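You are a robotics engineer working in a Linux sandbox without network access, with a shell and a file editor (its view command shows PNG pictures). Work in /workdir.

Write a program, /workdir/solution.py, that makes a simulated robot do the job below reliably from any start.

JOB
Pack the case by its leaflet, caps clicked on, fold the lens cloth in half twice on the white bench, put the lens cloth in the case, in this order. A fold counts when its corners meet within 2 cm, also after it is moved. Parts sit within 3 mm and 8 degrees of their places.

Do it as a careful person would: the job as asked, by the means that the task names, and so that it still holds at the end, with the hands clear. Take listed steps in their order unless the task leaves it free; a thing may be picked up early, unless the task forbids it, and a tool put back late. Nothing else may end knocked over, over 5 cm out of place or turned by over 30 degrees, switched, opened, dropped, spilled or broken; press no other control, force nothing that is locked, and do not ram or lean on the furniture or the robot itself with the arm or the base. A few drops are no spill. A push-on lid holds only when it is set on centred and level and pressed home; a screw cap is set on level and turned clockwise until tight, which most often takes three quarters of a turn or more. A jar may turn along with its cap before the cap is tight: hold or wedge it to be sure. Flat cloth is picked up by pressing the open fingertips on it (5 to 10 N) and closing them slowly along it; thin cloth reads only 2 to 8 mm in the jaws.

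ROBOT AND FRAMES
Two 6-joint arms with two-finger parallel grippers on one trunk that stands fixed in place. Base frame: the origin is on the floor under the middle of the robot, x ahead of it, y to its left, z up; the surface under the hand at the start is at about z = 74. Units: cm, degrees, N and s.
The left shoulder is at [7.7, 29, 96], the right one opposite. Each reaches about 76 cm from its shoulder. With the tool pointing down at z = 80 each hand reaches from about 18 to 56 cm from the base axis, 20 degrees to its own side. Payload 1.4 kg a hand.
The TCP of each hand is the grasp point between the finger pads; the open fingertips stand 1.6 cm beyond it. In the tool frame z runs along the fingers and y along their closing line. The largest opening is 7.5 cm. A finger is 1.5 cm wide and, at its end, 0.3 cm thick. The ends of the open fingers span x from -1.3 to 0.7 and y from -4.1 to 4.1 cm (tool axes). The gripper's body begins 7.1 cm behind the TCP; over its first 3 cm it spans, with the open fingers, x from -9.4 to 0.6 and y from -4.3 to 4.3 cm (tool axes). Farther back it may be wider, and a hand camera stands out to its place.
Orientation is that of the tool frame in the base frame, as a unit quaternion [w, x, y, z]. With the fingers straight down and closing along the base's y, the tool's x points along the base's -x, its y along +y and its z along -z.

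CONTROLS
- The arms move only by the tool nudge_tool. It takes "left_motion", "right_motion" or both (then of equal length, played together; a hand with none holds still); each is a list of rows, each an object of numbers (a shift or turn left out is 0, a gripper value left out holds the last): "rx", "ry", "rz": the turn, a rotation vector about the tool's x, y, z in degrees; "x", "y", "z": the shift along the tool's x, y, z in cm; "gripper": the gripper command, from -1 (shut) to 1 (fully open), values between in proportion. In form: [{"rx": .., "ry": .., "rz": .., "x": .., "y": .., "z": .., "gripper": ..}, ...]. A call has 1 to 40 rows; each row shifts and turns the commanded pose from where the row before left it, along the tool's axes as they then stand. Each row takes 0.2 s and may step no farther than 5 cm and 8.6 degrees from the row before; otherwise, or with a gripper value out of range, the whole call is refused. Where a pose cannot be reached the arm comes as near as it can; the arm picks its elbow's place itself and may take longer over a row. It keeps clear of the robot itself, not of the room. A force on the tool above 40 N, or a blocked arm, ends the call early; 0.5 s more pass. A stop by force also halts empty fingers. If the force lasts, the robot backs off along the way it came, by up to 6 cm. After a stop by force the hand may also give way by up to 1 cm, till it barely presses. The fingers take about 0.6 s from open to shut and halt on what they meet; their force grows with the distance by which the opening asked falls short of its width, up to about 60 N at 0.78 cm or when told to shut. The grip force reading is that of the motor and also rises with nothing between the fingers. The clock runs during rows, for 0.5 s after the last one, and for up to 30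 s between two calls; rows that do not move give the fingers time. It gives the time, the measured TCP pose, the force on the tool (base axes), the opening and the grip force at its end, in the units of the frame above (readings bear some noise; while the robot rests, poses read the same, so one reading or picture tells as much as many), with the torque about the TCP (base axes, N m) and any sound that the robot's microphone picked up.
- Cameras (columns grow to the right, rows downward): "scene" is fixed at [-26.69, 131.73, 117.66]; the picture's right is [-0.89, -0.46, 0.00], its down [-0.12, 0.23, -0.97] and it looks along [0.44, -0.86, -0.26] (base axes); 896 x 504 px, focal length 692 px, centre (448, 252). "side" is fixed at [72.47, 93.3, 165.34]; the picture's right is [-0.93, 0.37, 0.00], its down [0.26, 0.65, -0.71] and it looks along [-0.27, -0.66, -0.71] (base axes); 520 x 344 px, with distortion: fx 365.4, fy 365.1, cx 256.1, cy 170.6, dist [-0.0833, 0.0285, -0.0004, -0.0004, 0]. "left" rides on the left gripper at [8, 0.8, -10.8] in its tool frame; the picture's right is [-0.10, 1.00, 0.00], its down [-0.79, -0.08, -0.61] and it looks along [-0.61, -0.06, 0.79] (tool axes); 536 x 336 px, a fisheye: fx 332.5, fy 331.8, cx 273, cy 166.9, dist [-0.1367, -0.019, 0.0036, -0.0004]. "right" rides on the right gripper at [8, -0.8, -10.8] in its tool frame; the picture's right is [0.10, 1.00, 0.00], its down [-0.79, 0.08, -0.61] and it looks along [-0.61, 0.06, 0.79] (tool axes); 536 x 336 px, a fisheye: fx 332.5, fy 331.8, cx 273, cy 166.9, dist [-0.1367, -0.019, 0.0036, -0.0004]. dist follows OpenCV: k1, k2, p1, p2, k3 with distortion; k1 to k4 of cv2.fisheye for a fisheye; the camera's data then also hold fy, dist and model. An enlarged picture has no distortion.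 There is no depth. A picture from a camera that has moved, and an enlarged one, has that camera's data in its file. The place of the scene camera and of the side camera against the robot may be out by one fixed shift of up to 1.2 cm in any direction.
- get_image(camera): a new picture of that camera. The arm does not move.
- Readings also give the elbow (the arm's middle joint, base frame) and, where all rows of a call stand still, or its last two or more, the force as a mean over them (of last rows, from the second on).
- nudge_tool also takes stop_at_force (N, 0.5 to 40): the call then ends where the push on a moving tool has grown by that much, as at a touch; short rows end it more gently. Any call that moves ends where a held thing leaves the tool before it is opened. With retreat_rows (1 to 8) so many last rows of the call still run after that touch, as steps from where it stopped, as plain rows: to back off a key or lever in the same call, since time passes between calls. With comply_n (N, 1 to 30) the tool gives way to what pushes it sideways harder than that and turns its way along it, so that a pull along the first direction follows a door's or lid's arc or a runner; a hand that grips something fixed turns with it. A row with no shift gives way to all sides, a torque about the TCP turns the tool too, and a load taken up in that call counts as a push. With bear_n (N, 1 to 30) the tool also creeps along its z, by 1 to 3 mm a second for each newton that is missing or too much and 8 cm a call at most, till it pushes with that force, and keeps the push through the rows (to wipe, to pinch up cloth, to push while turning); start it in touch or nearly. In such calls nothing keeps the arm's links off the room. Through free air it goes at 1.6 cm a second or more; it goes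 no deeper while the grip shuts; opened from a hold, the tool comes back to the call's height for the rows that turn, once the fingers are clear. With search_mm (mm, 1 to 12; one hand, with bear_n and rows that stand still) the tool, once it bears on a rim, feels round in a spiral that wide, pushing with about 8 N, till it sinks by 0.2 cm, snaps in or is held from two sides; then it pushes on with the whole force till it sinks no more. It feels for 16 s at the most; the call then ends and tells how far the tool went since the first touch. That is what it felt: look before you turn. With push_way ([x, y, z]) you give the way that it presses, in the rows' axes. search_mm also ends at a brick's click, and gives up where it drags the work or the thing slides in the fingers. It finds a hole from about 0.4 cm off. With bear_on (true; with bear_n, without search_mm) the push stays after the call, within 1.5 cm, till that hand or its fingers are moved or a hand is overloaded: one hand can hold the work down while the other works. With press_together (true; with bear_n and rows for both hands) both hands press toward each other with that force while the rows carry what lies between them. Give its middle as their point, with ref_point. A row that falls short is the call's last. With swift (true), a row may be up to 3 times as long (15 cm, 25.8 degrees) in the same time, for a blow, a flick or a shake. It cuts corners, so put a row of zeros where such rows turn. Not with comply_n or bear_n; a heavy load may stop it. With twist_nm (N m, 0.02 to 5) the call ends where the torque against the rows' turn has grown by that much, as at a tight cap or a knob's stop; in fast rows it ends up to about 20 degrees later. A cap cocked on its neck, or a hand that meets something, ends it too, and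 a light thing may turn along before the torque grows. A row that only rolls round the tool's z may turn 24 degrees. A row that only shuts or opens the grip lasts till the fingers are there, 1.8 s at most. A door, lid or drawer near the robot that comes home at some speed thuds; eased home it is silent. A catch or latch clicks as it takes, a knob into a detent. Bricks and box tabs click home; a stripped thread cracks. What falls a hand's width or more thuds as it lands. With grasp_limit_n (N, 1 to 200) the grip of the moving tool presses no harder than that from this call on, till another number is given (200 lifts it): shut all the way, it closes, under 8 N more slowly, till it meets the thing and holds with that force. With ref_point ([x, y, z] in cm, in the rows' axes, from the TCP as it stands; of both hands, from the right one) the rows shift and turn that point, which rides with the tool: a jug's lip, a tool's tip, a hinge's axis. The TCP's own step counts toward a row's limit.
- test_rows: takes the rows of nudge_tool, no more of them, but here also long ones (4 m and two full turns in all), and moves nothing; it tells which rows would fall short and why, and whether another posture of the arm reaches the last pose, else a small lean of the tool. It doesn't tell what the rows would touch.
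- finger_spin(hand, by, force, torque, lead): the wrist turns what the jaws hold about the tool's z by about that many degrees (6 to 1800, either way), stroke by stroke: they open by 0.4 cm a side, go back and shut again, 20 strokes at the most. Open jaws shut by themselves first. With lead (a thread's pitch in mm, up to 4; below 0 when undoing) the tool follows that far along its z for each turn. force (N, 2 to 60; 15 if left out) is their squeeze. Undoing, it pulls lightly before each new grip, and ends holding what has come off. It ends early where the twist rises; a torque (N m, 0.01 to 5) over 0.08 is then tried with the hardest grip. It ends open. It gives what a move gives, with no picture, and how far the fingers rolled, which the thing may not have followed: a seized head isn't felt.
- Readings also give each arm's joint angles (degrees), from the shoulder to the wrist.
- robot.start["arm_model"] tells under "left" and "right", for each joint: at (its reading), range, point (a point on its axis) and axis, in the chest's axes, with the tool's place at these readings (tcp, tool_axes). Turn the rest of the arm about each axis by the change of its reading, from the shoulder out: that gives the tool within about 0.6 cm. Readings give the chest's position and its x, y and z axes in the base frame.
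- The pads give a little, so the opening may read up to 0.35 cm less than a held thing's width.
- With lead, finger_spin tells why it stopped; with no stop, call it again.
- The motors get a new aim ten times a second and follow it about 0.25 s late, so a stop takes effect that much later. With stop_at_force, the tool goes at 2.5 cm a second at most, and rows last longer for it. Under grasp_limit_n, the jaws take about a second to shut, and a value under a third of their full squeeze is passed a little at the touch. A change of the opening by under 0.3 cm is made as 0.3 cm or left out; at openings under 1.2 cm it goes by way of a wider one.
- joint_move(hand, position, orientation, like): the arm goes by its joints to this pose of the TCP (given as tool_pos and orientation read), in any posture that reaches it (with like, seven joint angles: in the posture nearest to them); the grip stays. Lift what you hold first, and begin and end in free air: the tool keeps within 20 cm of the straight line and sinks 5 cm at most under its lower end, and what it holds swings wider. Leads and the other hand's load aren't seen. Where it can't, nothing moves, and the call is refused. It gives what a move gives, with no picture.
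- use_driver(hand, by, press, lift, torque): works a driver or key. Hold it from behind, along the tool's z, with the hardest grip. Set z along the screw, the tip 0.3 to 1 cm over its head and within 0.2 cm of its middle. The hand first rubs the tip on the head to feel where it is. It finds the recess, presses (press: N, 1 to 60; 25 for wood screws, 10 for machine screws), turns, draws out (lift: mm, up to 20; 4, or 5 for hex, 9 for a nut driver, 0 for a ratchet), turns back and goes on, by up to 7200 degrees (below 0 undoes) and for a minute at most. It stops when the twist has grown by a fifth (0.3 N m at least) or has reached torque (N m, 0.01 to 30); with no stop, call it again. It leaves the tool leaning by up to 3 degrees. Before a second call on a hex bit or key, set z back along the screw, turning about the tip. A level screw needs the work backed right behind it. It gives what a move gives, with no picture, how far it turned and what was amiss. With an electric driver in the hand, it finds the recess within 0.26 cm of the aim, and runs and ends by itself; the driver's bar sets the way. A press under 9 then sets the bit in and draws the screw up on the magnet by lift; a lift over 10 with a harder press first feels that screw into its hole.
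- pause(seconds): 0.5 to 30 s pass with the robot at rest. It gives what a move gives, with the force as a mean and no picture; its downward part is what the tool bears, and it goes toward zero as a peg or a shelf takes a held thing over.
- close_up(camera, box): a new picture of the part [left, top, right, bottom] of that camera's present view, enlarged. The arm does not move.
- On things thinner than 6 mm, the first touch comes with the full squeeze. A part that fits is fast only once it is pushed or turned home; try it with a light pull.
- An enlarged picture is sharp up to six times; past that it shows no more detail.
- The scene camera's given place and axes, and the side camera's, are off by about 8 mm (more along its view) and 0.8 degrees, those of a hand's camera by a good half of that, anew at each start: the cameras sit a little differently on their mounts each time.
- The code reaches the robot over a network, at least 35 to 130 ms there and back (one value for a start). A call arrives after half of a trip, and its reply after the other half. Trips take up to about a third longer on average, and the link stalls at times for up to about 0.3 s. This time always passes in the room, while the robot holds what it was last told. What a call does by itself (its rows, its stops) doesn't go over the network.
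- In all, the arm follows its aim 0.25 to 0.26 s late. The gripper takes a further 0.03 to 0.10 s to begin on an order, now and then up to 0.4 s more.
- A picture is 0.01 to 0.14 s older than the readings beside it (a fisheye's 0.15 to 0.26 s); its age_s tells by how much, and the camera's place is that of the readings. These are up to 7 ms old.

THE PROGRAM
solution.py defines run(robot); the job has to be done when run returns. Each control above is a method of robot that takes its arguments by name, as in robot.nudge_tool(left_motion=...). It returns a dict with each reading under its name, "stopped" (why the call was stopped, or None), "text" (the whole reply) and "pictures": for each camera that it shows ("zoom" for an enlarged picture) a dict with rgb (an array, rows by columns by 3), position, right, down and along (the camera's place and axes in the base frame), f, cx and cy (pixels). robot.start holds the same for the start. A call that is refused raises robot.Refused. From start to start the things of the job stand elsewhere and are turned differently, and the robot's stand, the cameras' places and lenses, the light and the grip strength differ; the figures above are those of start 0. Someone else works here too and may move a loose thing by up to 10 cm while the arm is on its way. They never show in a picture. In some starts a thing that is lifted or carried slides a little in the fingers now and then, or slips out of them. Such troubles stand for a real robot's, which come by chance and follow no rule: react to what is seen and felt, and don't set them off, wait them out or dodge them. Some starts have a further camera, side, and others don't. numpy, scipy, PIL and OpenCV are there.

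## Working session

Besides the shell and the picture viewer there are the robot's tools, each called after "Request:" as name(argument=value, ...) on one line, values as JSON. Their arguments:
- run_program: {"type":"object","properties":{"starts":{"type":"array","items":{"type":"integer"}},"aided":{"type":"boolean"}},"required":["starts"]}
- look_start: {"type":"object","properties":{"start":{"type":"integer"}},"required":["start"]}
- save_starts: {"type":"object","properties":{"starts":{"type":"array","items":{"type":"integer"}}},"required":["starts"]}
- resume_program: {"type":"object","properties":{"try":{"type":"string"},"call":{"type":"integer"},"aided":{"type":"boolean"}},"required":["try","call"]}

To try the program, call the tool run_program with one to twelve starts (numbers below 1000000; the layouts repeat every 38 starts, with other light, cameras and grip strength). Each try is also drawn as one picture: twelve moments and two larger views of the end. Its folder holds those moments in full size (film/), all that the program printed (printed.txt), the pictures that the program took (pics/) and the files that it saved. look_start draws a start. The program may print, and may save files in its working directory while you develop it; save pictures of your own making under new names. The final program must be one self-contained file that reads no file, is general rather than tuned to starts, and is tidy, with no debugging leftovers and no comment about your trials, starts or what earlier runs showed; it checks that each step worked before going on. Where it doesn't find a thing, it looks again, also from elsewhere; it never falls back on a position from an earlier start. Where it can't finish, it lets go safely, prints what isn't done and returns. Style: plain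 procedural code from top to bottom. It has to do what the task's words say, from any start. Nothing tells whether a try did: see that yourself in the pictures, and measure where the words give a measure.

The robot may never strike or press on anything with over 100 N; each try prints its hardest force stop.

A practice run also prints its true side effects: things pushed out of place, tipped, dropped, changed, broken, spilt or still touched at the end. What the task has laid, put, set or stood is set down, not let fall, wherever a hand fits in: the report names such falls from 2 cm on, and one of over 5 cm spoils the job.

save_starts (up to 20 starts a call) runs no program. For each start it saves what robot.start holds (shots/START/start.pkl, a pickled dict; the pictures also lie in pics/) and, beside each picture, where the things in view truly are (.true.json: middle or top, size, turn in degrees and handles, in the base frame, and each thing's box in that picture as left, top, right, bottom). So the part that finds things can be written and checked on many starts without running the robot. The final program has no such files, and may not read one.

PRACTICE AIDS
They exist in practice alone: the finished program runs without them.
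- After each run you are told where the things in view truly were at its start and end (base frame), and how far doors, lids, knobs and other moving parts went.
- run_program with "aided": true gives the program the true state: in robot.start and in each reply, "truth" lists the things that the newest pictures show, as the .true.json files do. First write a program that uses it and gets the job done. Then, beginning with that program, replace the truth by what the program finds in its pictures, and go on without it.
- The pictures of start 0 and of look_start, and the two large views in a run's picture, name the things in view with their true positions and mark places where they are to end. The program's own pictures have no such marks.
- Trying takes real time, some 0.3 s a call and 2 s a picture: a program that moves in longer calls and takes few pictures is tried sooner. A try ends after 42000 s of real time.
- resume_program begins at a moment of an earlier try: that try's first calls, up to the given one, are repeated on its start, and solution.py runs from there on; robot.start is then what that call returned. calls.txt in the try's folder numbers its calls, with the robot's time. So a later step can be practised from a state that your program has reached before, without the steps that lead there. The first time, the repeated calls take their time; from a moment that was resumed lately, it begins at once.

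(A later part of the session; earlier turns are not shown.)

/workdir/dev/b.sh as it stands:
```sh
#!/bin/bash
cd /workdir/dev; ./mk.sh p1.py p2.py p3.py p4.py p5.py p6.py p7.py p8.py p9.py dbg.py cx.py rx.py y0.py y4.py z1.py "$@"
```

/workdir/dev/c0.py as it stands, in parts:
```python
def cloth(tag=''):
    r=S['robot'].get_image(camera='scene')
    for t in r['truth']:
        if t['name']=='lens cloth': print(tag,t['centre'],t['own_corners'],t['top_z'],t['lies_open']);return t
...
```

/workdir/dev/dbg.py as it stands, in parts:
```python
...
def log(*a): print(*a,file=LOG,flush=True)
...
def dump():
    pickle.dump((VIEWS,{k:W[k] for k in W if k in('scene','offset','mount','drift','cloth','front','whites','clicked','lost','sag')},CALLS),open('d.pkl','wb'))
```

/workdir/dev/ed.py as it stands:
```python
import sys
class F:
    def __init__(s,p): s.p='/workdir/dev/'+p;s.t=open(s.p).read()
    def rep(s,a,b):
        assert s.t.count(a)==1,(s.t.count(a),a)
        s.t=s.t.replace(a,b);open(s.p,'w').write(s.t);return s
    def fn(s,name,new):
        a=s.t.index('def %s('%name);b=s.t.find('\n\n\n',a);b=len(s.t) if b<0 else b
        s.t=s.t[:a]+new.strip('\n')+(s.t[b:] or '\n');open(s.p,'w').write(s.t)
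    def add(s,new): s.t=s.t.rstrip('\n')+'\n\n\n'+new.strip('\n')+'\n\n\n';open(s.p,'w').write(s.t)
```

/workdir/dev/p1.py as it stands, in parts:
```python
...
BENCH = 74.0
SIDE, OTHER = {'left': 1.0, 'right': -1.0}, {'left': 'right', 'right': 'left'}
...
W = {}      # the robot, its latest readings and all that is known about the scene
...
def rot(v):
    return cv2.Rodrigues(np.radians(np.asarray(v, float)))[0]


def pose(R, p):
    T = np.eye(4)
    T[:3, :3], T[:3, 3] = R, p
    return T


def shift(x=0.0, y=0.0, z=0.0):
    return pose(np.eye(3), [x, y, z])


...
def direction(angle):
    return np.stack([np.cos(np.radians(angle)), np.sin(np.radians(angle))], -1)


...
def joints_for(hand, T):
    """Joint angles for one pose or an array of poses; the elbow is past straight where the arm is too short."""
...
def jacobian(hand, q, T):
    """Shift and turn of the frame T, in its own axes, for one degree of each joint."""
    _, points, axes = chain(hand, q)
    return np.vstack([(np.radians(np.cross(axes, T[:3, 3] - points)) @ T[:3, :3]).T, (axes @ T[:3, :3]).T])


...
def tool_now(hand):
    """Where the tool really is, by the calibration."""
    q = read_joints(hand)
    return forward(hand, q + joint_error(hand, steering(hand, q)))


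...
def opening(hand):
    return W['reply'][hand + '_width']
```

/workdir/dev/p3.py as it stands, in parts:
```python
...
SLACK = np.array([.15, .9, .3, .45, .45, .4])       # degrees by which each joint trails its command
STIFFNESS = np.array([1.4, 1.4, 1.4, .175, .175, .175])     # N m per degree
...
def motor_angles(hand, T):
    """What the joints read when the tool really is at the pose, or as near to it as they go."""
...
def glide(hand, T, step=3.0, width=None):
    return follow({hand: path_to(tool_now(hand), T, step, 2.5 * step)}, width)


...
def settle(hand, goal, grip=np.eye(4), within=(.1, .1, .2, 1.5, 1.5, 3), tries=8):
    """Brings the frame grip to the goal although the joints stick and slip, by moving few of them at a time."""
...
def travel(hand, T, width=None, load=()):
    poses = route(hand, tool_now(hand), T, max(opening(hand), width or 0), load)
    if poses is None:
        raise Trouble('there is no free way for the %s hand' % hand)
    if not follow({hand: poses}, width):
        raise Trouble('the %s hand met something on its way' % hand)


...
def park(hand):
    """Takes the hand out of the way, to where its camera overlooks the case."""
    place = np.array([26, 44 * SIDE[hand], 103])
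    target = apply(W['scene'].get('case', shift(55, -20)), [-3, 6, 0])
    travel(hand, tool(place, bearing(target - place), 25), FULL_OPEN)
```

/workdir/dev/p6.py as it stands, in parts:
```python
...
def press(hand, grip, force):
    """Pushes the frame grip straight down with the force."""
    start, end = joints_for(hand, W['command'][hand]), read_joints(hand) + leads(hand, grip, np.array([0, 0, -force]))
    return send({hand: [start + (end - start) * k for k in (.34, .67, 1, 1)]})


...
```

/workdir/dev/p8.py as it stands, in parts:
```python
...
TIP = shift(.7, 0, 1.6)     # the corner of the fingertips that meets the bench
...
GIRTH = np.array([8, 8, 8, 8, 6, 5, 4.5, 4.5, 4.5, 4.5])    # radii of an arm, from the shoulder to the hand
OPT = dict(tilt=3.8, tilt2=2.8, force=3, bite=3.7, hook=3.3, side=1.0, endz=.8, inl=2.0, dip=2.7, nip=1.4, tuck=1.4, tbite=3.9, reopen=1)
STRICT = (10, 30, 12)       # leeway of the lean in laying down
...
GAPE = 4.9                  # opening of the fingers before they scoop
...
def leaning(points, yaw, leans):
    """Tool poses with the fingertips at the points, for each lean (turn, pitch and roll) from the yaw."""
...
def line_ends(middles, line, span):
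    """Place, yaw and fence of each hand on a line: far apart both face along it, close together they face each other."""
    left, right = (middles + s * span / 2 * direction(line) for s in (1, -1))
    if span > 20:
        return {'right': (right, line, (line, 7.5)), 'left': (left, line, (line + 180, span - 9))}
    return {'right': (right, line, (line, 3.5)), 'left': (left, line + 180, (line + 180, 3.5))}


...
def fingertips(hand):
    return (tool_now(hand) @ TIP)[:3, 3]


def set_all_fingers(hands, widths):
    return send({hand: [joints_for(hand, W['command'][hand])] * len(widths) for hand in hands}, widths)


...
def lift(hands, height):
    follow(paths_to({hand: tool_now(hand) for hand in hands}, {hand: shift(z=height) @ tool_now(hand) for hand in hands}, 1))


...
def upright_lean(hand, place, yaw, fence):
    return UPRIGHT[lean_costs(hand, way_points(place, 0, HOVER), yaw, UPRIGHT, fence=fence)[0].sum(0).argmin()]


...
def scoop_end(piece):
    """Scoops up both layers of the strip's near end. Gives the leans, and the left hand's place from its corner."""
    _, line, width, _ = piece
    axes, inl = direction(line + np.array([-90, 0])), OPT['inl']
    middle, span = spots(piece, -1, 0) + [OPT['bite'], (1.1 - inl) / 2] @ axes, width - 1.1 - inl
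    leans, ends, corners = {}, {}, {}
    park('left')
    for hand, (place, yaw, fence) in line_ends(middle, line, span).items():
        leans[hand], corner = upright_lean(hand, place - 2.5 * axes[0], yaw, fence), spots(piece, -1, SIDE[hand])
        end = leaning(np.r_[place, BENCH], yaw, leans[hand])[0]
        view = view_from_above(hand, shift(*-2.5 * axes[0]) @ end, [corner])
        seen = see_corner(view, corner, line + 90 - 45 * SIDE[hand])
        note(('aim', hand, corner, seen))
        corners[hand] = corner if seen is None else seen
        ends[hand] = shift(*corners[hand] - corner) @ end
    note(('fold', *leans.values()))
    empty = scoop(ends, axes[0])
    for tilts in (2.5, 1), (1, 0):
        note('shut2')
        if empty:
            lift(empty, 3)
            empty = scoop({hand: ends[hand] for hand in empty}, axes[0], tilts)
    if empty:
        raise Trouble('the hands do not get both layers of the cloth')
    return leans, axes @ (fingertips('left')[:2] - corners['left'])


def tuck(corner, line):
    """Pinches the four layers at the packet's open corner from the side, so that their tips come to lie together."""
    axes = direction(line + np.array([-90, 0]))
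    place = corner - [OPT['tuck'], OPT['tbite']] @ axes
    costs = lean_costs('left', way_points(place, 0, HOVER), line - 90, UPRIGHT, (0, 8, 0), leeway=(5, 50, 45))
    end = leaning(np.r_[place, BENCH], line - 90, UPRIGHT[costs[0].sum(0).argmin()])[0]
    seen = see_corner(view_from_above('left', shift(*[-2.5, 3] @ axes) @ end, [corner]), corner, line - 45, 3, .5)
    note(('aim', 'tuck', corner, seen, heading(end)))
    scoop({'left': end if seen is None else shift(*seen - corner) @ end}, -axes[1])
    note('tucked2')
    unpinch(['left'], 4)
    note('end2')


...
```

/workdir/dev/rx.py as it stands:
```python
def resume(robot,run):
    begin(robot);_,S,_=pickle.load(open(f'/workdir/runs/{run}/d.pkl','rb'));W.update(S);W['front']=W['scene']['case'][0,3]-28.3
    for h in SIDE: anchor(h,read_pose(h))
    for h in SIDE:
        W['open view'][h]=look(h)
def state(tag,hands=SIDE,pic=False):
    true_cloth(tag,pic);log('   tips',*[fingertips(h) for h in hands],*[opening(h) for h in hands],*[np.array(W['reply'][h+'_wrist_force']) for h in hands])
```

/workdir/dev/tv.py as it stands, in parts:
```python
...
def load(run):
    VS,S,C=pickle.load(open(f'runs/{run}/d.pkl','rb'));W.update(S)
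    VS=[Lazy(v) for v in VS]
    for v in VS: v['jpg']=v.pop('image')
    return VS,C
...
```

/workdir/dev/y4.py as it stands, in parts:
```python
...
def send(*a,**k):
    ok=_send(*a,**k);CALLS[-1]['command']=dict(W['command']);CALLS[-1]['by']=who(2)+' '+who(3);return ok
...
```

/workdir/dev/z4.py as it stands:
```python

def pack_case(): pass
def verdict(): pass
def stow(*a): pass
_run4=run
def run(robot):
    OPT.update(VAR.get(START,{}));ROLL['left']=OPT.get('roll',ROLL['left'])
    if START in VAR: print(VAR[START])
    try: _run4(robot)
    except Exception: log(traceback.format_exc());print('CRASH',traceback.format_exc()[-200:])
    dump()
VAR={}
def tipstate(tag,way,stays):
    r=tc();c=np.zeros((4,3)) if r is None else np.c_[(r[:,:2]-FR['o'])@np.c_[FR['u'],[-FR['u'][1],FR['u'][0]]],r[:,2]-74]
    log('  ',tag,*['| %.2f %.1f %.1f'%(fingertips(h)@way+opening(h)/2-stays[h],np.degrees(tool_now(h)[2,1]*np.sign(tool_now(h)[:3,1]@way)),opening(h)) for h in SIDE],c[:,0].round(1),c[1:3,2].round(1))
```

View /workdir/v/a.png

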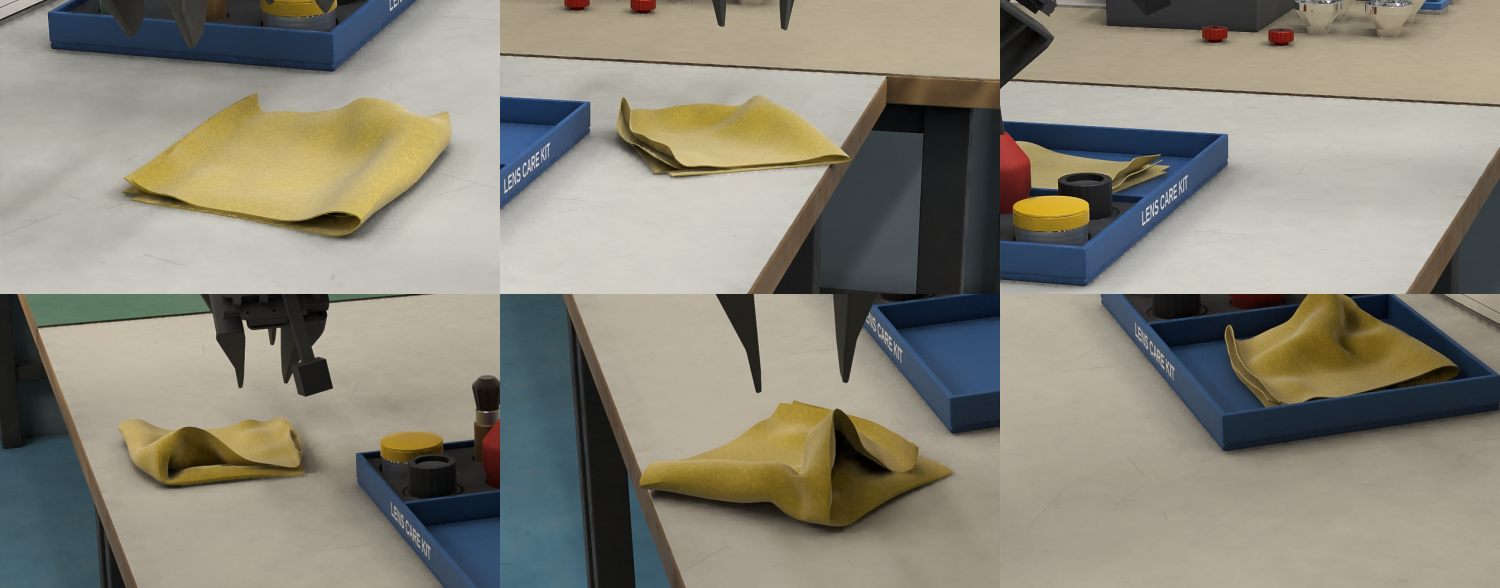

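```bash
cd /workdir; for s in 1030 1031 1034 1049 1056; do echo == $s; sed -n '/STAGE STRIP/,$p' runs/086_start$s/log.txt | grep -vE "^(cost|aim|STAGE)" | awk '{print} /^shut2/{exit}' | dev/sq 130; done; cd dev; sed -n '/^def pinch(/,/^def unpinch/p' p8_v8.py; sed -n '/^def scoop_end(/,/^def fold_second/p' p8_v8.py; sed -n '/^def leads(/,/^def press/p' p6.py
```

```text
== 1030
strip u [28.5 .3 . 28.2] v [.4 -.1 . -.5] z [.2 .2 .1 .1] max 28.5 w 7.5 7.5 [8.3 -9. 16.6] 71
fold [. 35. .] [. 35. .]
landed2 u [28.5 .3 . 28.2] v [.4 -.1 . -.5] z [.2 .2 .1 .1] max 28.5 w 4.67 4.69 [.3 -1. -.1] 86
 land | .00 3.8 4.7 | .00 3.6 4.7 [28.5 .3 . 28.2] [.2 .1]
 test l-.25 r-.25 | -.54 3.2 4.1 | -.55 3.1 4.1 [28.5 .3 . 28.2] [.2 .1]
 ! 88 None right hand out of reach, approached as far as the arm can: row 1 (row 1: the arm can't take that pose from this posture
 test l0.01 r-.00 | -.11 3.8 4.1 | -.19 3.7 4.1 [28.5 .3 . 28.2] [.2 .1]
 test l0.16 r0.03 | .17 3.9 4.1 | .19 4.1 4.1 [28.5 .3 . 28.2] [.2 .1]
 test r0.08 | .47 3.8 4.7 | .63 4.0 4.1 [28.5 .3 . 28.2] [.2 .1]
 close | .54 3.9 3.7 | .81 4.1 3.6 [28.5 .5 .5 28.2] [.1 .1]
 close | .55 4.3 2.6 | .91 4.3 2.6 [28.5 1.4 1.7 28.2] [.4 .2]
 close | .33 3.9 1.4 | .79 4.1 1.5 [28.5 2.4 2.8 28.2] [.6 .1]
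 close | .42 4.6 .2 | .59 4.2 .0 [28.5 3.7 3.9 28.2] [.6 .3]
shut2 u [28.5 3.7 4. 28.2] v [.4 -.3 -.1 -.5] z [.2 .7 .3 .1] max 24.8 w .23 .0 [3. -1.1 .1] 105
== 1031
strip u [28.4 .2 . 28.1] v [-.1 -.2 . -.1] z [.2 .2 .1 .1] max 28.4 w 7.51 7.51 [13. -2.2 16.4] 75
fold [. 35. .] [. 35. .]
landed2 u [28.4 .2 . 28.1] v [-.1 -.2 . -.1] z [.2 .2 .1 .1] max 28.4 w 4.7 4.7 [.8 -1.2 -.3] 91
 land | .00 4.1 4.7 | .00 3.9 4.7 [28.4 .2 . 28.1] [.2 .1]
 test l-.13 r-.19 | -.44 3.8 4.1 | -.50 3.5 4.1 [28.4 .2 . 28.1] [.2 .1]
 test l-.09 r-.17 | -.31 3.9 4.1 | -.35 3.4 4.1 [28.4 .2 . 28.1] [.2 .1]
 test l-.18 r-.17 | -.24 3.5 4.0 | -.23 3.0 4.1 [28.4 .2 . 28.1] [.2 .1]
 test l-.11 r-.14 | .01 3.4 4.2 | -.09 3.0 4.1 [28.4 .2 . 28.1] [.2 .1]
 test l-.17 r-.18 | .11 2.6 4.2 | .01 2.2 4.1 [28.4 .2 . 28.1] [.2 .1]
 test l-.11 r-.15 | .29 2.3 4.2 | .14 2.3 4.1 [28.4 .2 . 28.1] [.2 .1]
 test l-.23 r-.17 | .32 1.8 4.0 | .29 1.8 4.2 [28.4 .2 -.1 28.1] [.2 .1]
 test l-.18 r-.20 | .43 1.7 4.1 | .36 1.3 4.1 [28.4 .2 -.1 28.1] [.2 .1]
 test l-.16 r-.23 | .58 1.5 4.1 | .53 .9 4.1 [28.3 .1 . 28.] [.2 .1]
 test l-.13 r-.18 | .76 .9 4.1 | .62 1.0 3.9 [28.1 .1 .1 27.8] [.2 .1]
 close | 1.35 1.2 3.4 | 1.13 1.2 3.5 [27.9 1.5 1.4 27.8] [.2 .]
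 ! 123 stopped in row 2 (right hand): the held thing left the tool; the commanded pose is now the measured one stopped in row 2 (r
 close | 1.31 1.2 2.9 | 1.23 1.4 2.9 [27.8 2.1 2.1 27.7] [.3 .1]
 close | 1.91 2.4 1.5 | 1.73 2.2 1.6 [28.1 3.9 4. 27.8] [.2 .1]
 close | 1.56 1.5 .4 | 1.93 2.6 1.0 [28.3 4.7 4.7 28.1] [.5 .3]
shut2 u [28.4 4.8 4.8 28.2] v [.1 -.3 -.1 -.4] z [.2 .6 .4 .1] max 23.6 w .35 .97 [4.5 -1.1 -.2] 129
== 1034
strip u [28.9 .7 . 28.2] v [.3 .1 . -.1] z [.2 .1 .1 .1] max 28.9 w 7.48 7.48 [14.6 -2. 16.4] 85
fold [. 35. .] [. 35. .]
landed2 u [28.9 .7 . 28.2] v [.3 .1 . -.1] z [.2 .1 .1 .1] max 28.9 w 4.67 4.67 [.6 -1.4 -.1] 100
 land | .00 3.7 4.7 | .00 4.0 4.7 [28.9 .7 . 28.2] [.1 .1]
 test l-.16 r-.17 | -.45 3.3 4.1 | -.48 3.4 4.1 [28.9 .7 . 28.2] [.1 .1]
 test l-.14 r-.19 | -.35 3.1 4.1 | -.26 3.4 4.2 [28.9 .7 . 28.2] [.1 .1]
 test l-.18 r-.20 | -.24 2.9 4.1 | -.10 3.2 4.2 [28.9 .7 . 28.2] [.1 .1]
 test l-.16 r-.18 | -.04 2.6 4.2 | .01 2.9 4.2 [28.9 .7 . 28.2] [.1 .1]
 test l-.14 r-.22 | .12 2.0 4.2 | .11 2.5 4.2 [28.7 .6 . 28.1] [.1 .1]
 test l-.16 r-.26 | .17 1.5 4.1 | .12 1.9 4.1 [28.5 .4 -.1 27.9] [.1 .1]
 test l-.01 r-.14 | .47 1.3 4.1 | .31 1.8 4.1 [28.4 .7 .2 27.8] [.1 .1]
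 test l-.11 r0.64 | .65 1.4 4.1 | 1.26 3.0 4.2 [28.3 .9 .3 27.8] [.1 .1]
 test l0.69 | 1.60 2.6 4.1 | 1.80 3.4 4.7 [28.4 1.7 1.1 27.9] [.7 .1]
 close | 1.41 1.4 3.7 | .81 2.0 3.5 [28.4 1.5 1.3 27.9] [2. .2]
 close | 1.33 1.9 2.6 | .78 2.5 2.6 [28.4 2.9 2.6 27.8] [2.8 .1]
 close | 1.21 2.1 1.4 | .87 2.4 1.4 [28.4 4. 3.8 27.8] [3.8 .6]
 close | 1.15 1.3 .7 | .79 2.2 .9 [28.3 4.1 4.2 27.9] [3.9 .7]
shut2 u [28.3 4.2 4.4 27.9] v [.3 -.9 -.6 -.8] z [.2 4.1 .8 .1] max 24.4 w .23 .26 [3.7 -1.5 -.1] 132
== 1049
strip u [28.6 .4 . 28.2] v [.1 -.1 . -.3] z [.2 .2 .1 .1] max 28.6 w 7.47 7.5 [-4.6 -6.8 16.8] 72
fold [. 35. .] [. 35. .]
landed2 u [28.6 .4 . 28.2] v [.1 -.1 . -.3] z [.2 .2 .1 .1] max 28.6 w 4.68 4.68 [.2 -2. -.5] 86
 land | .00 3.7 4.7 | .00 4.2 4.7 [28.6 .4 . 28.2] [.2 .1]
 test l-.17 r-.16 | -.47 3.3 4.1 | -.46 3.9 4.1 [28.6 .4 . 28.2] [.2 .1]
 test l-.19 r-.09 | -.53 3.1 4.0 | -.26 3.8 4.1 [28.6 .4 . 28.2] [.2 .1]
 test l-.21 r-.18 | -.54 2.3 4.0 | -.16 3.4 4.1 [28.6 .4 . 28.2] [.2 .1]
 test l-.18 r-.17 | -.63 1.7 4.1 | -.01 3.2 4.1 [28.5 .2 -.1 28.] [.2 .1]
 test l-.10 r-.14 | -.38 1.2 4.1 | .13 3.0 4.1 [28.3 .1 -.1 27.9] [.2 .1]
 test l0.01 r-.17 | -.09 1.2 4.1 | .26 2.6 4.1 [28.3 .5 -. 28.] [.2 .1]
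 test l-.05 r-.08 | .11 1.3 4.2 | .48 2.1 4.1 [28.2 .7 .1 27.9] [.2 .1]
 test l0.11 r-.15 | .36 1.2 4.1 | .65 2.1 4.1 [28.2 .9 .3 27.9] [.2 .1]
 test r-.03 | .95 1.6 4.7 | .94 2.0 4.1 [28.2 1.5 .6 27.9] [.2 .1]
 test r-.03 | .95 1.6 4.7 | 1.20 1.8 4.1 [28.3 1.5 .6 27.9] [.2 .1]
 close | .70 1.4 3.6 | 1.04 1.5 3.5 [28.2 1.3 .6 27.9] [.2 .1]
 close | .87 1.8 2.6 | 1.14 1.9 2.6 [28.2 2. 1.8 27.9] [1.8 .1]
 close | .86 2.1 1.4 | 1.63 2.6 1.4 [28.2 2.9 3.2 27.9] [2.6 .]
 close | .51 1.5 .2 | 1.58 2.9 .2 [28.4 3.8 3.9 28.] [2.8 .2]
shut2 u [28.4 3.8 3.9 28.] v [. .1 -.1 -.6] z [.2 2.8 .2 .1] max 24.8 w .21 .24 [3. -2. -.4] 122
== 1056
strip u [28.8 .8 . 28.2] v [-.4 -.3 . .1] z [.2 .2 .1 .1] max 28.8 w 7.51 7.48 [10.1 .4 16.3] 77
fold [. 35. .] [. 35. .]
landed2 u [28.8 .8 . 28.2] v [-.4 -.3 . .1] z [.2 .2 .1 .1] max 28.8 w 4.67 4.67 [1. -1.3 -.4] 92
 land | .00 4.0 4.7 | .00 4.3 4.7 [28.8 .8 . 28.2] [.2 .1]
 test l-.25 r-.24 | -.54 3.5 4.1 | -.54 3.6 4.1 [28.8 .8 . 28.2] [.2 .1]
 test l-.22 r-.22 | -.47 3.3 4.1 | -.44 3.6 4.1 [28.8 .8 . 28.2] [.2 .1]
 test l-.24 r-.22 | -.41 3.0 4.1 | -.39 3.2 4.1 [28.8 .8 . 28.2] [.2 .1]
 test l-.27 r-.25 | -.24 2.4 4.2 | -.35 2.7 4.1 [28.7 .8 . 28.2] [.2 .1]
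 test l-.23 r-.25 | -.15 1.6 4.2 | -.27 2.0 4.1 [28.4 .5 -.1 28.] [.2 .1]
 test l-.13 r-.23 | -.08 1.5 4.1 | -.16 1.6 4.1 [28.3 .5 -.3 27.9] [.2 .1]
 test l0.04 r-.16 | .25 1.7 4.1 | -.00 1.6 4.2 [28.3 .9 -.1 27.9] [.2 .1]
 test l-.17 r0.05 | .37 1.3 4.1 | .24 1.6 4.1 [28.3 1. -. 27.9] [.2 .1]
 test l0.16 | .79 1.7 4.1 | .83 2.1 4.7 [28.4 1.3 .4 27.9] [.2 .1]
 close | 1.13 2.1 3.6 | .56 1.8 3.6 [28.3 1.7 1.2 27.9] [1.2 .1]
 close | 1.04 1.7 2.6 | .50 2.0 2.5 [28.3 2.4 2.3 27.9] [1.6 .]
 close | 1.03 1.6 1.5 | .58 2.1 1.4 [28.3 3.2 3.1 27.9] [1.9 .1]
 close | .47 1.2 .3 | .55 2.4 .2 [28.3 3.9 3.9 27.8] [2.7 .2]
shut2 u [28.3 3.9 3.9 27.8] v [-.2 -.5 -.2 -.1] z [.2 2.7 .2 .1] max 24.5 w .26 .23 [3.6 -1.3 -.4] 124
def pinch(hands, width, force, sweep=(0, 0, 0)):
    """Closes the fingers along the cloth on which they press; gives the thinnest hold.

    With a sweep the hands move that way meanwhile, so that the finger on that side stays where it is.
    """
    W['squeeze'].update(dict.fromkeys(hands, 200))
    widths = np.r_[np.arange(width, 1.25, -.35), 0, 0]
    steps = np.outer((width - np.maximum(widths, .6)) / 2 + OPT['lead'], sweep)
    if not send({hand: [joints_for(hand, shift(*step) @ W['command'][hand]) for step in steps] for hand in hands}, widths):
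        for hand in hands:
            press(hand, TIP, force)
        set_all_fingers(hands, [0, 0])
    for hand in hands:
        press(hand, TIP, 0)
    return min(map(opening, hands))


def unpinch(hands, width):
def scoop_end(piece):
    """Scoops up both layers of the strip's near end at its corners. Gives the leans and the left hand's inset."""
    _, line, width, _ = piece
    axes, gape, inl = direction(line + np.array([-90, 0])), OPT['gape'], OPT['inl']
    middle, span = spots(piece, -1, 0) + [gape / 2 - OPT['out'], (1.1 - inl) / 2] @ axes, width - 1.1 - inl
    leans, downs, corners = {}, {}, {}
    for attempt in range(4):
        park('left')
        for hand, (place, yaw, fence) in line_ends(middle, line, span).items():
            leans[hand], corner = upright_lean(hand, place, yaw, fence), spots(piece, -1, SIDE[hand])
            down = leaning(np.r_[place, BENCH], yaw, leans[hand] + [0, 0, OPT['tilt'] * SIDE[hand]])[0]
            seen = see_corner(view_from_above(hand, down, [corner]), corner, line + 90 - 45 * SIDE[hand])
            note(('aim', hand, corner, seen))
            corners[hand] = corner if seen is None else seen
            downs[hand] = shift(*corners[hand] - corner) @ down
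        note(('fold', *leans.values()))
        for hand, down in downs.items():
            land(hand, down, gape, 6 + attempt)
        inset = (corners['left'] - fingertips('left')[:2]) @ axes[1]
        note('landed2')
        thinnest = pinch(SIDE, gape, 6 + attempt, np.r_[axes[0], 0])
        note('shut2')
        if thinnest > .178 - .01 * attempt and max(map(opening, SIDE)) < .7 + .1 * attempt:
            return leans, inset
        left, right = fingertips('left'), fingertips('right')
        for back, z in (3.5, .4), (4.5, 5):
            move_line(np.r_[(left + right)[:2] / 2 - back * axes[0], BENCH + z], bearing(left - right), norm(left - right), leans, STRICT, 3)
            note('flat2')
    raise Trouble('the hands do not get both layers of the cloth')


def fold_second(piece):
def leads(hand, grip, forces):
    """By how much each joint's command has to lead for the frame grip to push with each force (base axes)."""
    now = tool_now(hand)
    lever = np.degrees(jacobian(hand, joints_for(hand, now), shift(*(now @ grip)[:3, 3]))[:3]) / 100
    lead = forces @ lever / STIFFNESS
    return W['sag'][hand] + lead + SLACK * np.tanh(lead)


def press(hand, grip, force):
```

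```bash
cd /workdir/dev; sed -n '/^def forward/,/^# -----/p' p1.py | head -120; cat dbg.py | head -70; grep -n "^def " cx.py rx.py y0.py y4.py | cut -c1-90
```

```text
def forward(hand, q):
    return chain(hand, q)[0]


def joints_for(hand, T):
    """Joint angles for one pose or an array of poses; the elbow is past straight where the arm is too short."""
    s = SIDE[hand]
    x, z, p = T[..., :3, 0], T[..., :3, 2], T[..., :3, 3]
    wrist = p - 16.63 * z - 4.4 * x - [6, 30 * s, 96]
    azimuth = np.arctan2(wrist[..., 1], wrist[..., 0])
    c, n = np.cos(azimuth), np.sin(azimuth)
    z_out, z_side = z[..., 0] * c + z[..., 1] * n, z[..., 1] * c - z[..., 0] * n
    x_out, x_side = x[..., 0] * c + x[..., 1] * n, x[..., 1] * c - x[..., 0] * n
    dip = np.arctan2(-z[..., 2], z_out)
    dip = np.where(dip < -np.pi / 2, dip + 2 * np.pi, dip)
    swing = np.arcsin(np.clip(z_side, -1, 1))
    r = np.hypot(wrist[..., 0], wrist[..., 1]) - 2 - 7.4 * np.cos(dip)
    h = wrist[..., 2] + 7.4 * np.sin(dip)
    k = (r * r + h * h - UPPER_ARM ** 2 - FOREARM ** 2) / (2 * UPPER_ARM * FOREARM)
    bend = np.arccos(np.clip(k, -1, 1))
    shoulder = np.arctan2(r, h) - np.arctan2(FOREARM * np.sin(bend), UPPER_ARM + FOREARM * np.cos(bend))
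    elbow = bend - ELBOW_BEND
    roll = np.arctan2(np.cos(swing) * x_side - np.sin(swing) * (x_out * np.cos(dip) - x[..., 2] * np.sin(dip)),
                      -x_out * np.sin(dip) - x[..., 2] * np.cos(dip))
    return np.degrees(np.stack([-s * azimuth, shoulder, elbow + np.pi / 2 - 3 * np.maximum(k - 1, 0),
                                dip - shoulder - elbow, np.pi / 2 + s * swing, -s * roll], -1))


def joint_room(hand, T):
    """How many degrees the nearest joint stays from its limit or the elbow from straight."""
    q = np.array([joints_for(hand, T), joints_for(hand, shift(*-W['drift'][hand]) @ T) - W['offset'][hand]])
    return np.minimum(np.minimum(q - LIMITS[:, 0], LIMITS[:, 1] - q).min(-1), (q[..., 2] - 17) / 2).min(0)


def jacobian(hand, q, T):
    """Shift and turn of the frame T, in its own axes, for one degree of each joint."""
    _, points, axes = chain(hand, q)
    return np.vstack([(np.radians(np.cross(axes, T[:3, 3] - points)) @ T[:3, :3]).T, (axes @ T[:3, :3]).T])


def read_pose(hand):
    return forward(hand, read_joints(hand))


def read_joints(hand):
    """The joints' readings, refined by the finer reading of the tool's place."""
    q = np.delete(W['reply'][hand + '_joint angles'], 2)
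    here = forward(hand, q)[:3, 3]
    J = jacobian(hand, q, shift(*here))[:3]
    return q + J.T @ np.linalg.solve(J @ J.T + .03 * np.eye(3), W['reply'][hand + '_tool_pos'] - here)


def steering(hand, q):
    """Degrees of each joint for one cm of the tool along each base axis."""
    return np.linalg.inv(jacobian(hand, q, shift(*forward(hand, q)[:3, 3])))[:, :3]


def joint_error(hand, steer):
    """By how much the joints differ from their readings: fixed offsets, and a bounded drift of the tool."""
    drift = steer @ W['drift'][hand]
    return W['offset'][hand] + drift / max(1, abs(drift).max() / 10)


def tool_now(hand):
    """Where the tool really is, by the calibration."""
    q = read_joints(hand)
    return forward(hand, q + joint_error(hand, steering(hand, q)))


def height_of(name):
    return SHAPE[name][:, 0].max()


def opening(hand):
    return W['reply'][hand + '_width']




import pickle,os,time,traceback,inspect,sys
np.set_printoptions(precision=2,suppress=True,linewidth=180)
LOG=open('log.txt','w');VIEWS=[];CALLS=[]
def log(*a): print(*a,file=LOG,flush=True)
def begin(robot):
    W.update({'robot':robot,'reply':robot.start,'scene':{},'offset':{h:np.zeros(6) for h in SIDE},'drift':{h:np.zeros(3) for h in SIDE},'mount':{h:np.eye(4) for h in SIDE},'command':{},'sag':{h:np.zeros(6) for h in SIDE},'squeeze':{h:200 for h in SIDE},'heard':'','whites':{h:[] for h in SIDE},'open view':{},'active':None,'lost':{},'missed':[],'clicked':set(),'cloth':[],'front':20})
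def pack_view(v):
    v={k:a for k,a in v.items() if k not in('free','hulls')};v['image']=cv2.imencode('.jpg',(v['image']*v['white']).round().astype(np.uint8),[cv2.IMWRITE_JPEG_QUALITY,96,cv2.IMWRITE_JPEG_SAMPLING_FACTOR,cv2.IMWRITE_JPEG_SAMPLING_FACTOR_444])[1];return v
def who(k=2): return sys._getframe(k).f_code.co_name
_make_view=make_view
def make_view(*a):
    v=_make_view(*a);v['id']=len(VIEWS);v['scene']=dict(W['scene']);v['n']=len(CALLS);VIEWS.append(pack_view(v));CALLS.append(None);return v
_call=call
def call(tool_name,**a):
    r=_call(tool_name,**a);CALLS.append({k:v for k,v in r.items() if k not in('pictures','truth')})
    extra=[l for l in r['text'].split('\n') if l.strip() and not l.startswith(('left_','right_','chest','time_s','left joints allow','right joints allow','stops so far'))]
    if r['stopped'] or extra: log('   !',len(CALLS),r['stopped'],' '.join(extra)[:200])
    return r
def dump():
    pickle.dump((VIEWS,{k:W[k] for k in W if k in('scene','offset','mount','drift','cloth','front','whites','clicked','lost','sag')},CALLS),open('d.pkl','wb'))
cx.py:3:def save(tag,im): cv2.imwrite(f'z{len(glob.glob("z*.png")):02d}_{tag}.png',im)
cx.py:4:def true_cloth(tag=None,pic=False):
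cx.py:13:def shot(tag,hand):
cx.py:15:def topdump(tag,views,outline):
cx.py:19:def spread(tag,pic=False):
rx.py:1:def resume(robot,run):
rx.py:6:def state(tag,hands=SIDE,pic=False):
y0.py:1:def note(tag): pass
y0.py:3:def uv(tag,pic=False):
y0.py:7:def scenepic(tag,at,cam=None,half=(110,95)):
y0.py:11:def zoom(tag,r=7,back=2,hand=None):
y0.py:13:def touch(hand,down,force):
y0.py:15:def sweep(hand,C,widths,offsets):
y4.py:4:def call(tool_name,**a):
y4.py:11:def send(*a,**k):
y4.py:14:def fit(views,name,guess,*a):
y4.py:21:def plan_move(name):
y4.py:23:def err(name,T):
y4.py:25:def tiltof(T): return round(np.degrees(np.arccos(min(T[2,2],1))))
y4.py:27:def note(tag):
y4.py:45:def verdict():
```

```bash
cd /workdir/dev; cp p8.py p8_v9.py; python3 - <<'E'
from ed import *
f=F('p8.py')
f.fn('scoop','''
def touch_down(hand, down, width):
    """Sets the open fingertips lightly on what lies under the pose."""
    glide(hand, shift(z=.8) @ down, 1.5, width)
    settle(hand, shift(z=.8) @ down, within=(.15, .15, .4, .5, .5, 3))
    for depth in (.6, 1, 1.4):
        glide(hand, shift(z=-depth) @ down, .4)
        if fingertips(hand)[2] > BENCH - depth + .4:
            break


def scoop(ends, inward, push):
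    """Gathers all layers at an edge of the cloth: one finger sweeps in over the bench while the other stays on the cloth.

    ends holds each hand's pose with the fingers shut. Gives the hands that have not got the cloth.
    """
    widths, angles, tilt = np.r_[np.linspace(GAPE, 1.3, 11), .4, .4], {}, OPT['tilt']
    W['squeeze'].update(dict.fromkeys(ends, 200))
    for hand, end in ends.items():
        tip = (end @ TIP)[:3, 3]
        end = pose(rot(tilt * np.r_[inward[1], -inward[0], 0]), tip) @ shift(*-tip) @ end
        touch_down(hand, shift(*-GAPE / 2 * inward) @ end, GAPE)
        heights = fingertips(hand)[2] - BENCH - (GAPE - widths) / 2 * np.radians(tilt)
        q = np.array([motor_angles(hand, shift(*-width / 2 * inward, z) @ end) for width, z in zip(widths, heights)])
        angles[hand] = (q + W['sag'][hand] + SLACK * np.tanh((q[-1] - q[0]) / .3)
                        + strain(hand, TIP, push * np.r_[OPT['mu'] * inward, -1]))
    note(('scoop', 'land', ends, inward))
    for rows in np.split(np.arange(len(widths)), [4, 7, 10]):
        if not send({hand: q[rows] for hand, q in angles.items()}, widths[rows] * (widths[rows] > 1)):
            note(('aim', 'stopped'))
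        note(('scoop', 'close', ends, inward))
    set_all_fingers(ends, [0])
    for hand in ends:
        press(hand, TIP, 0)
    return [hand for hand in ends if opening(hand) < .1]
''')
f.rep("OPT = dict(tilt=3.8, tilt2=2.8, force=3,","OPT = dict(tilt=1.7, mu=1, force=1.2,")
f.rep("""    empty = scoop(ends, axes[0])
    for tilts in (2.5, 1), (1, 0):""","""    empty = scoop(ends, axes[0], OPT['force'])
    for push in 2, 3:""")
f.rep("for hand in empty}, axes[0], tilts)","for hand in empty}, axes[0], push)")
f.rep("@ end}, -axes[1])","@ end}, -axes[1], OPT['force'])")
g=F('p6.py')
g.fn('leads','''
def strain(hand, grip, forces):
    """By how many degrees each joint gives when the frame grip pushes with each force (base axes)."""
    now = tool_now(hand)
    lever = np.degrees(jacobian(hand, joints_for(hand, now), shift(*(now @ grip)[:3, 3]))[:3]) / 100
    return forces @ lever / STIFFNESS


def leads(hand, grip, forces):
    """By how much each joint's command has to lead for the frame grip to push with each force."""
    lead = strain(hand, grip, forces)
    return W['sag'][hand] + lead + SLACK * np.tanh(lead)
''')
E
cat > x50.py <<'E'

DATA=[]
def fold_cloth():
    global note
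    line=80;inward=direction(line-90);rec=[]
    def note(tag):
        if type(tag)==tuple and tag[0]=='scoop':
            ends=tag[2];way=np.r_[inward,0]
            rec.append([[(fingertips(h)-(ends[h]@TIP)[:3,3])@way+opening(h)/2,np.degrees(tool_now(h)[2,1]*np.sign(tool_now(h)[:3,1]@way)),fingertips(h)[2]-74,opening(h),(fingertips(h)-(ends[h]@TIP)[:3,3])[:2]@direction(line)] for h in SIDE])
    park('left');ends={}
    for hand,(place,yaw,fence) in line_ends(np.array([35.5,19.]),line,11).items():
        lean=upright_lean(hand,place-2.5*inward,yaw,fence);ends[hand]=leaning(np.r_[place,BENCH],yaw,lean)[0];log(hand,lean)
        travel(hand,shift(*-2.5*inward,4)@ends[hand],4)
    for push,mu in [(1.2,1),(.5,1),(2,1),(0,1),(1.2,.5),(1.2,1.6),(.5,2.5),(2,1.5),(1.2,1)]:
        OPT['mu']=mu;rec=[];scoop(ends,inward,push);DATA.append((push,mu,np.array(rec)));lift(SIDE,2)
    pickle.dump(DATA,open('sw.pkl','wb'))
    return 0,0,0,0
E
./b.sh z4.py x50.py; timeout 500 python3 mock.py 8; tail -5 /tmp/mock/log.txt; python3 -c "
import pickle,numpy as np;np.set_printoptions(precision=2,suppress=True);print(pickle.load(open('/tmp/mock/sw.pkl','rb'))[0][2][:,0])"
```

```text
MOCK 8 done 129 calls 228 s sim 38 s real
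STAGE PACKED call 34 46.800000000000104 32 None
right [ 0. 35.  0.]
left [ 0. 35.  0.]
[[-0.05  1.56  0.01  4.9  -0.02]
 [ 0.56  2.85  0.01  3.82  0.14]
 [ 0.54  2.84  0.01  2.74  0.14]
 [ 0.54  2.83  0.01  1.66  0.15]
 [ 0.47  2.86  0.01  0.2   0.16]]
```

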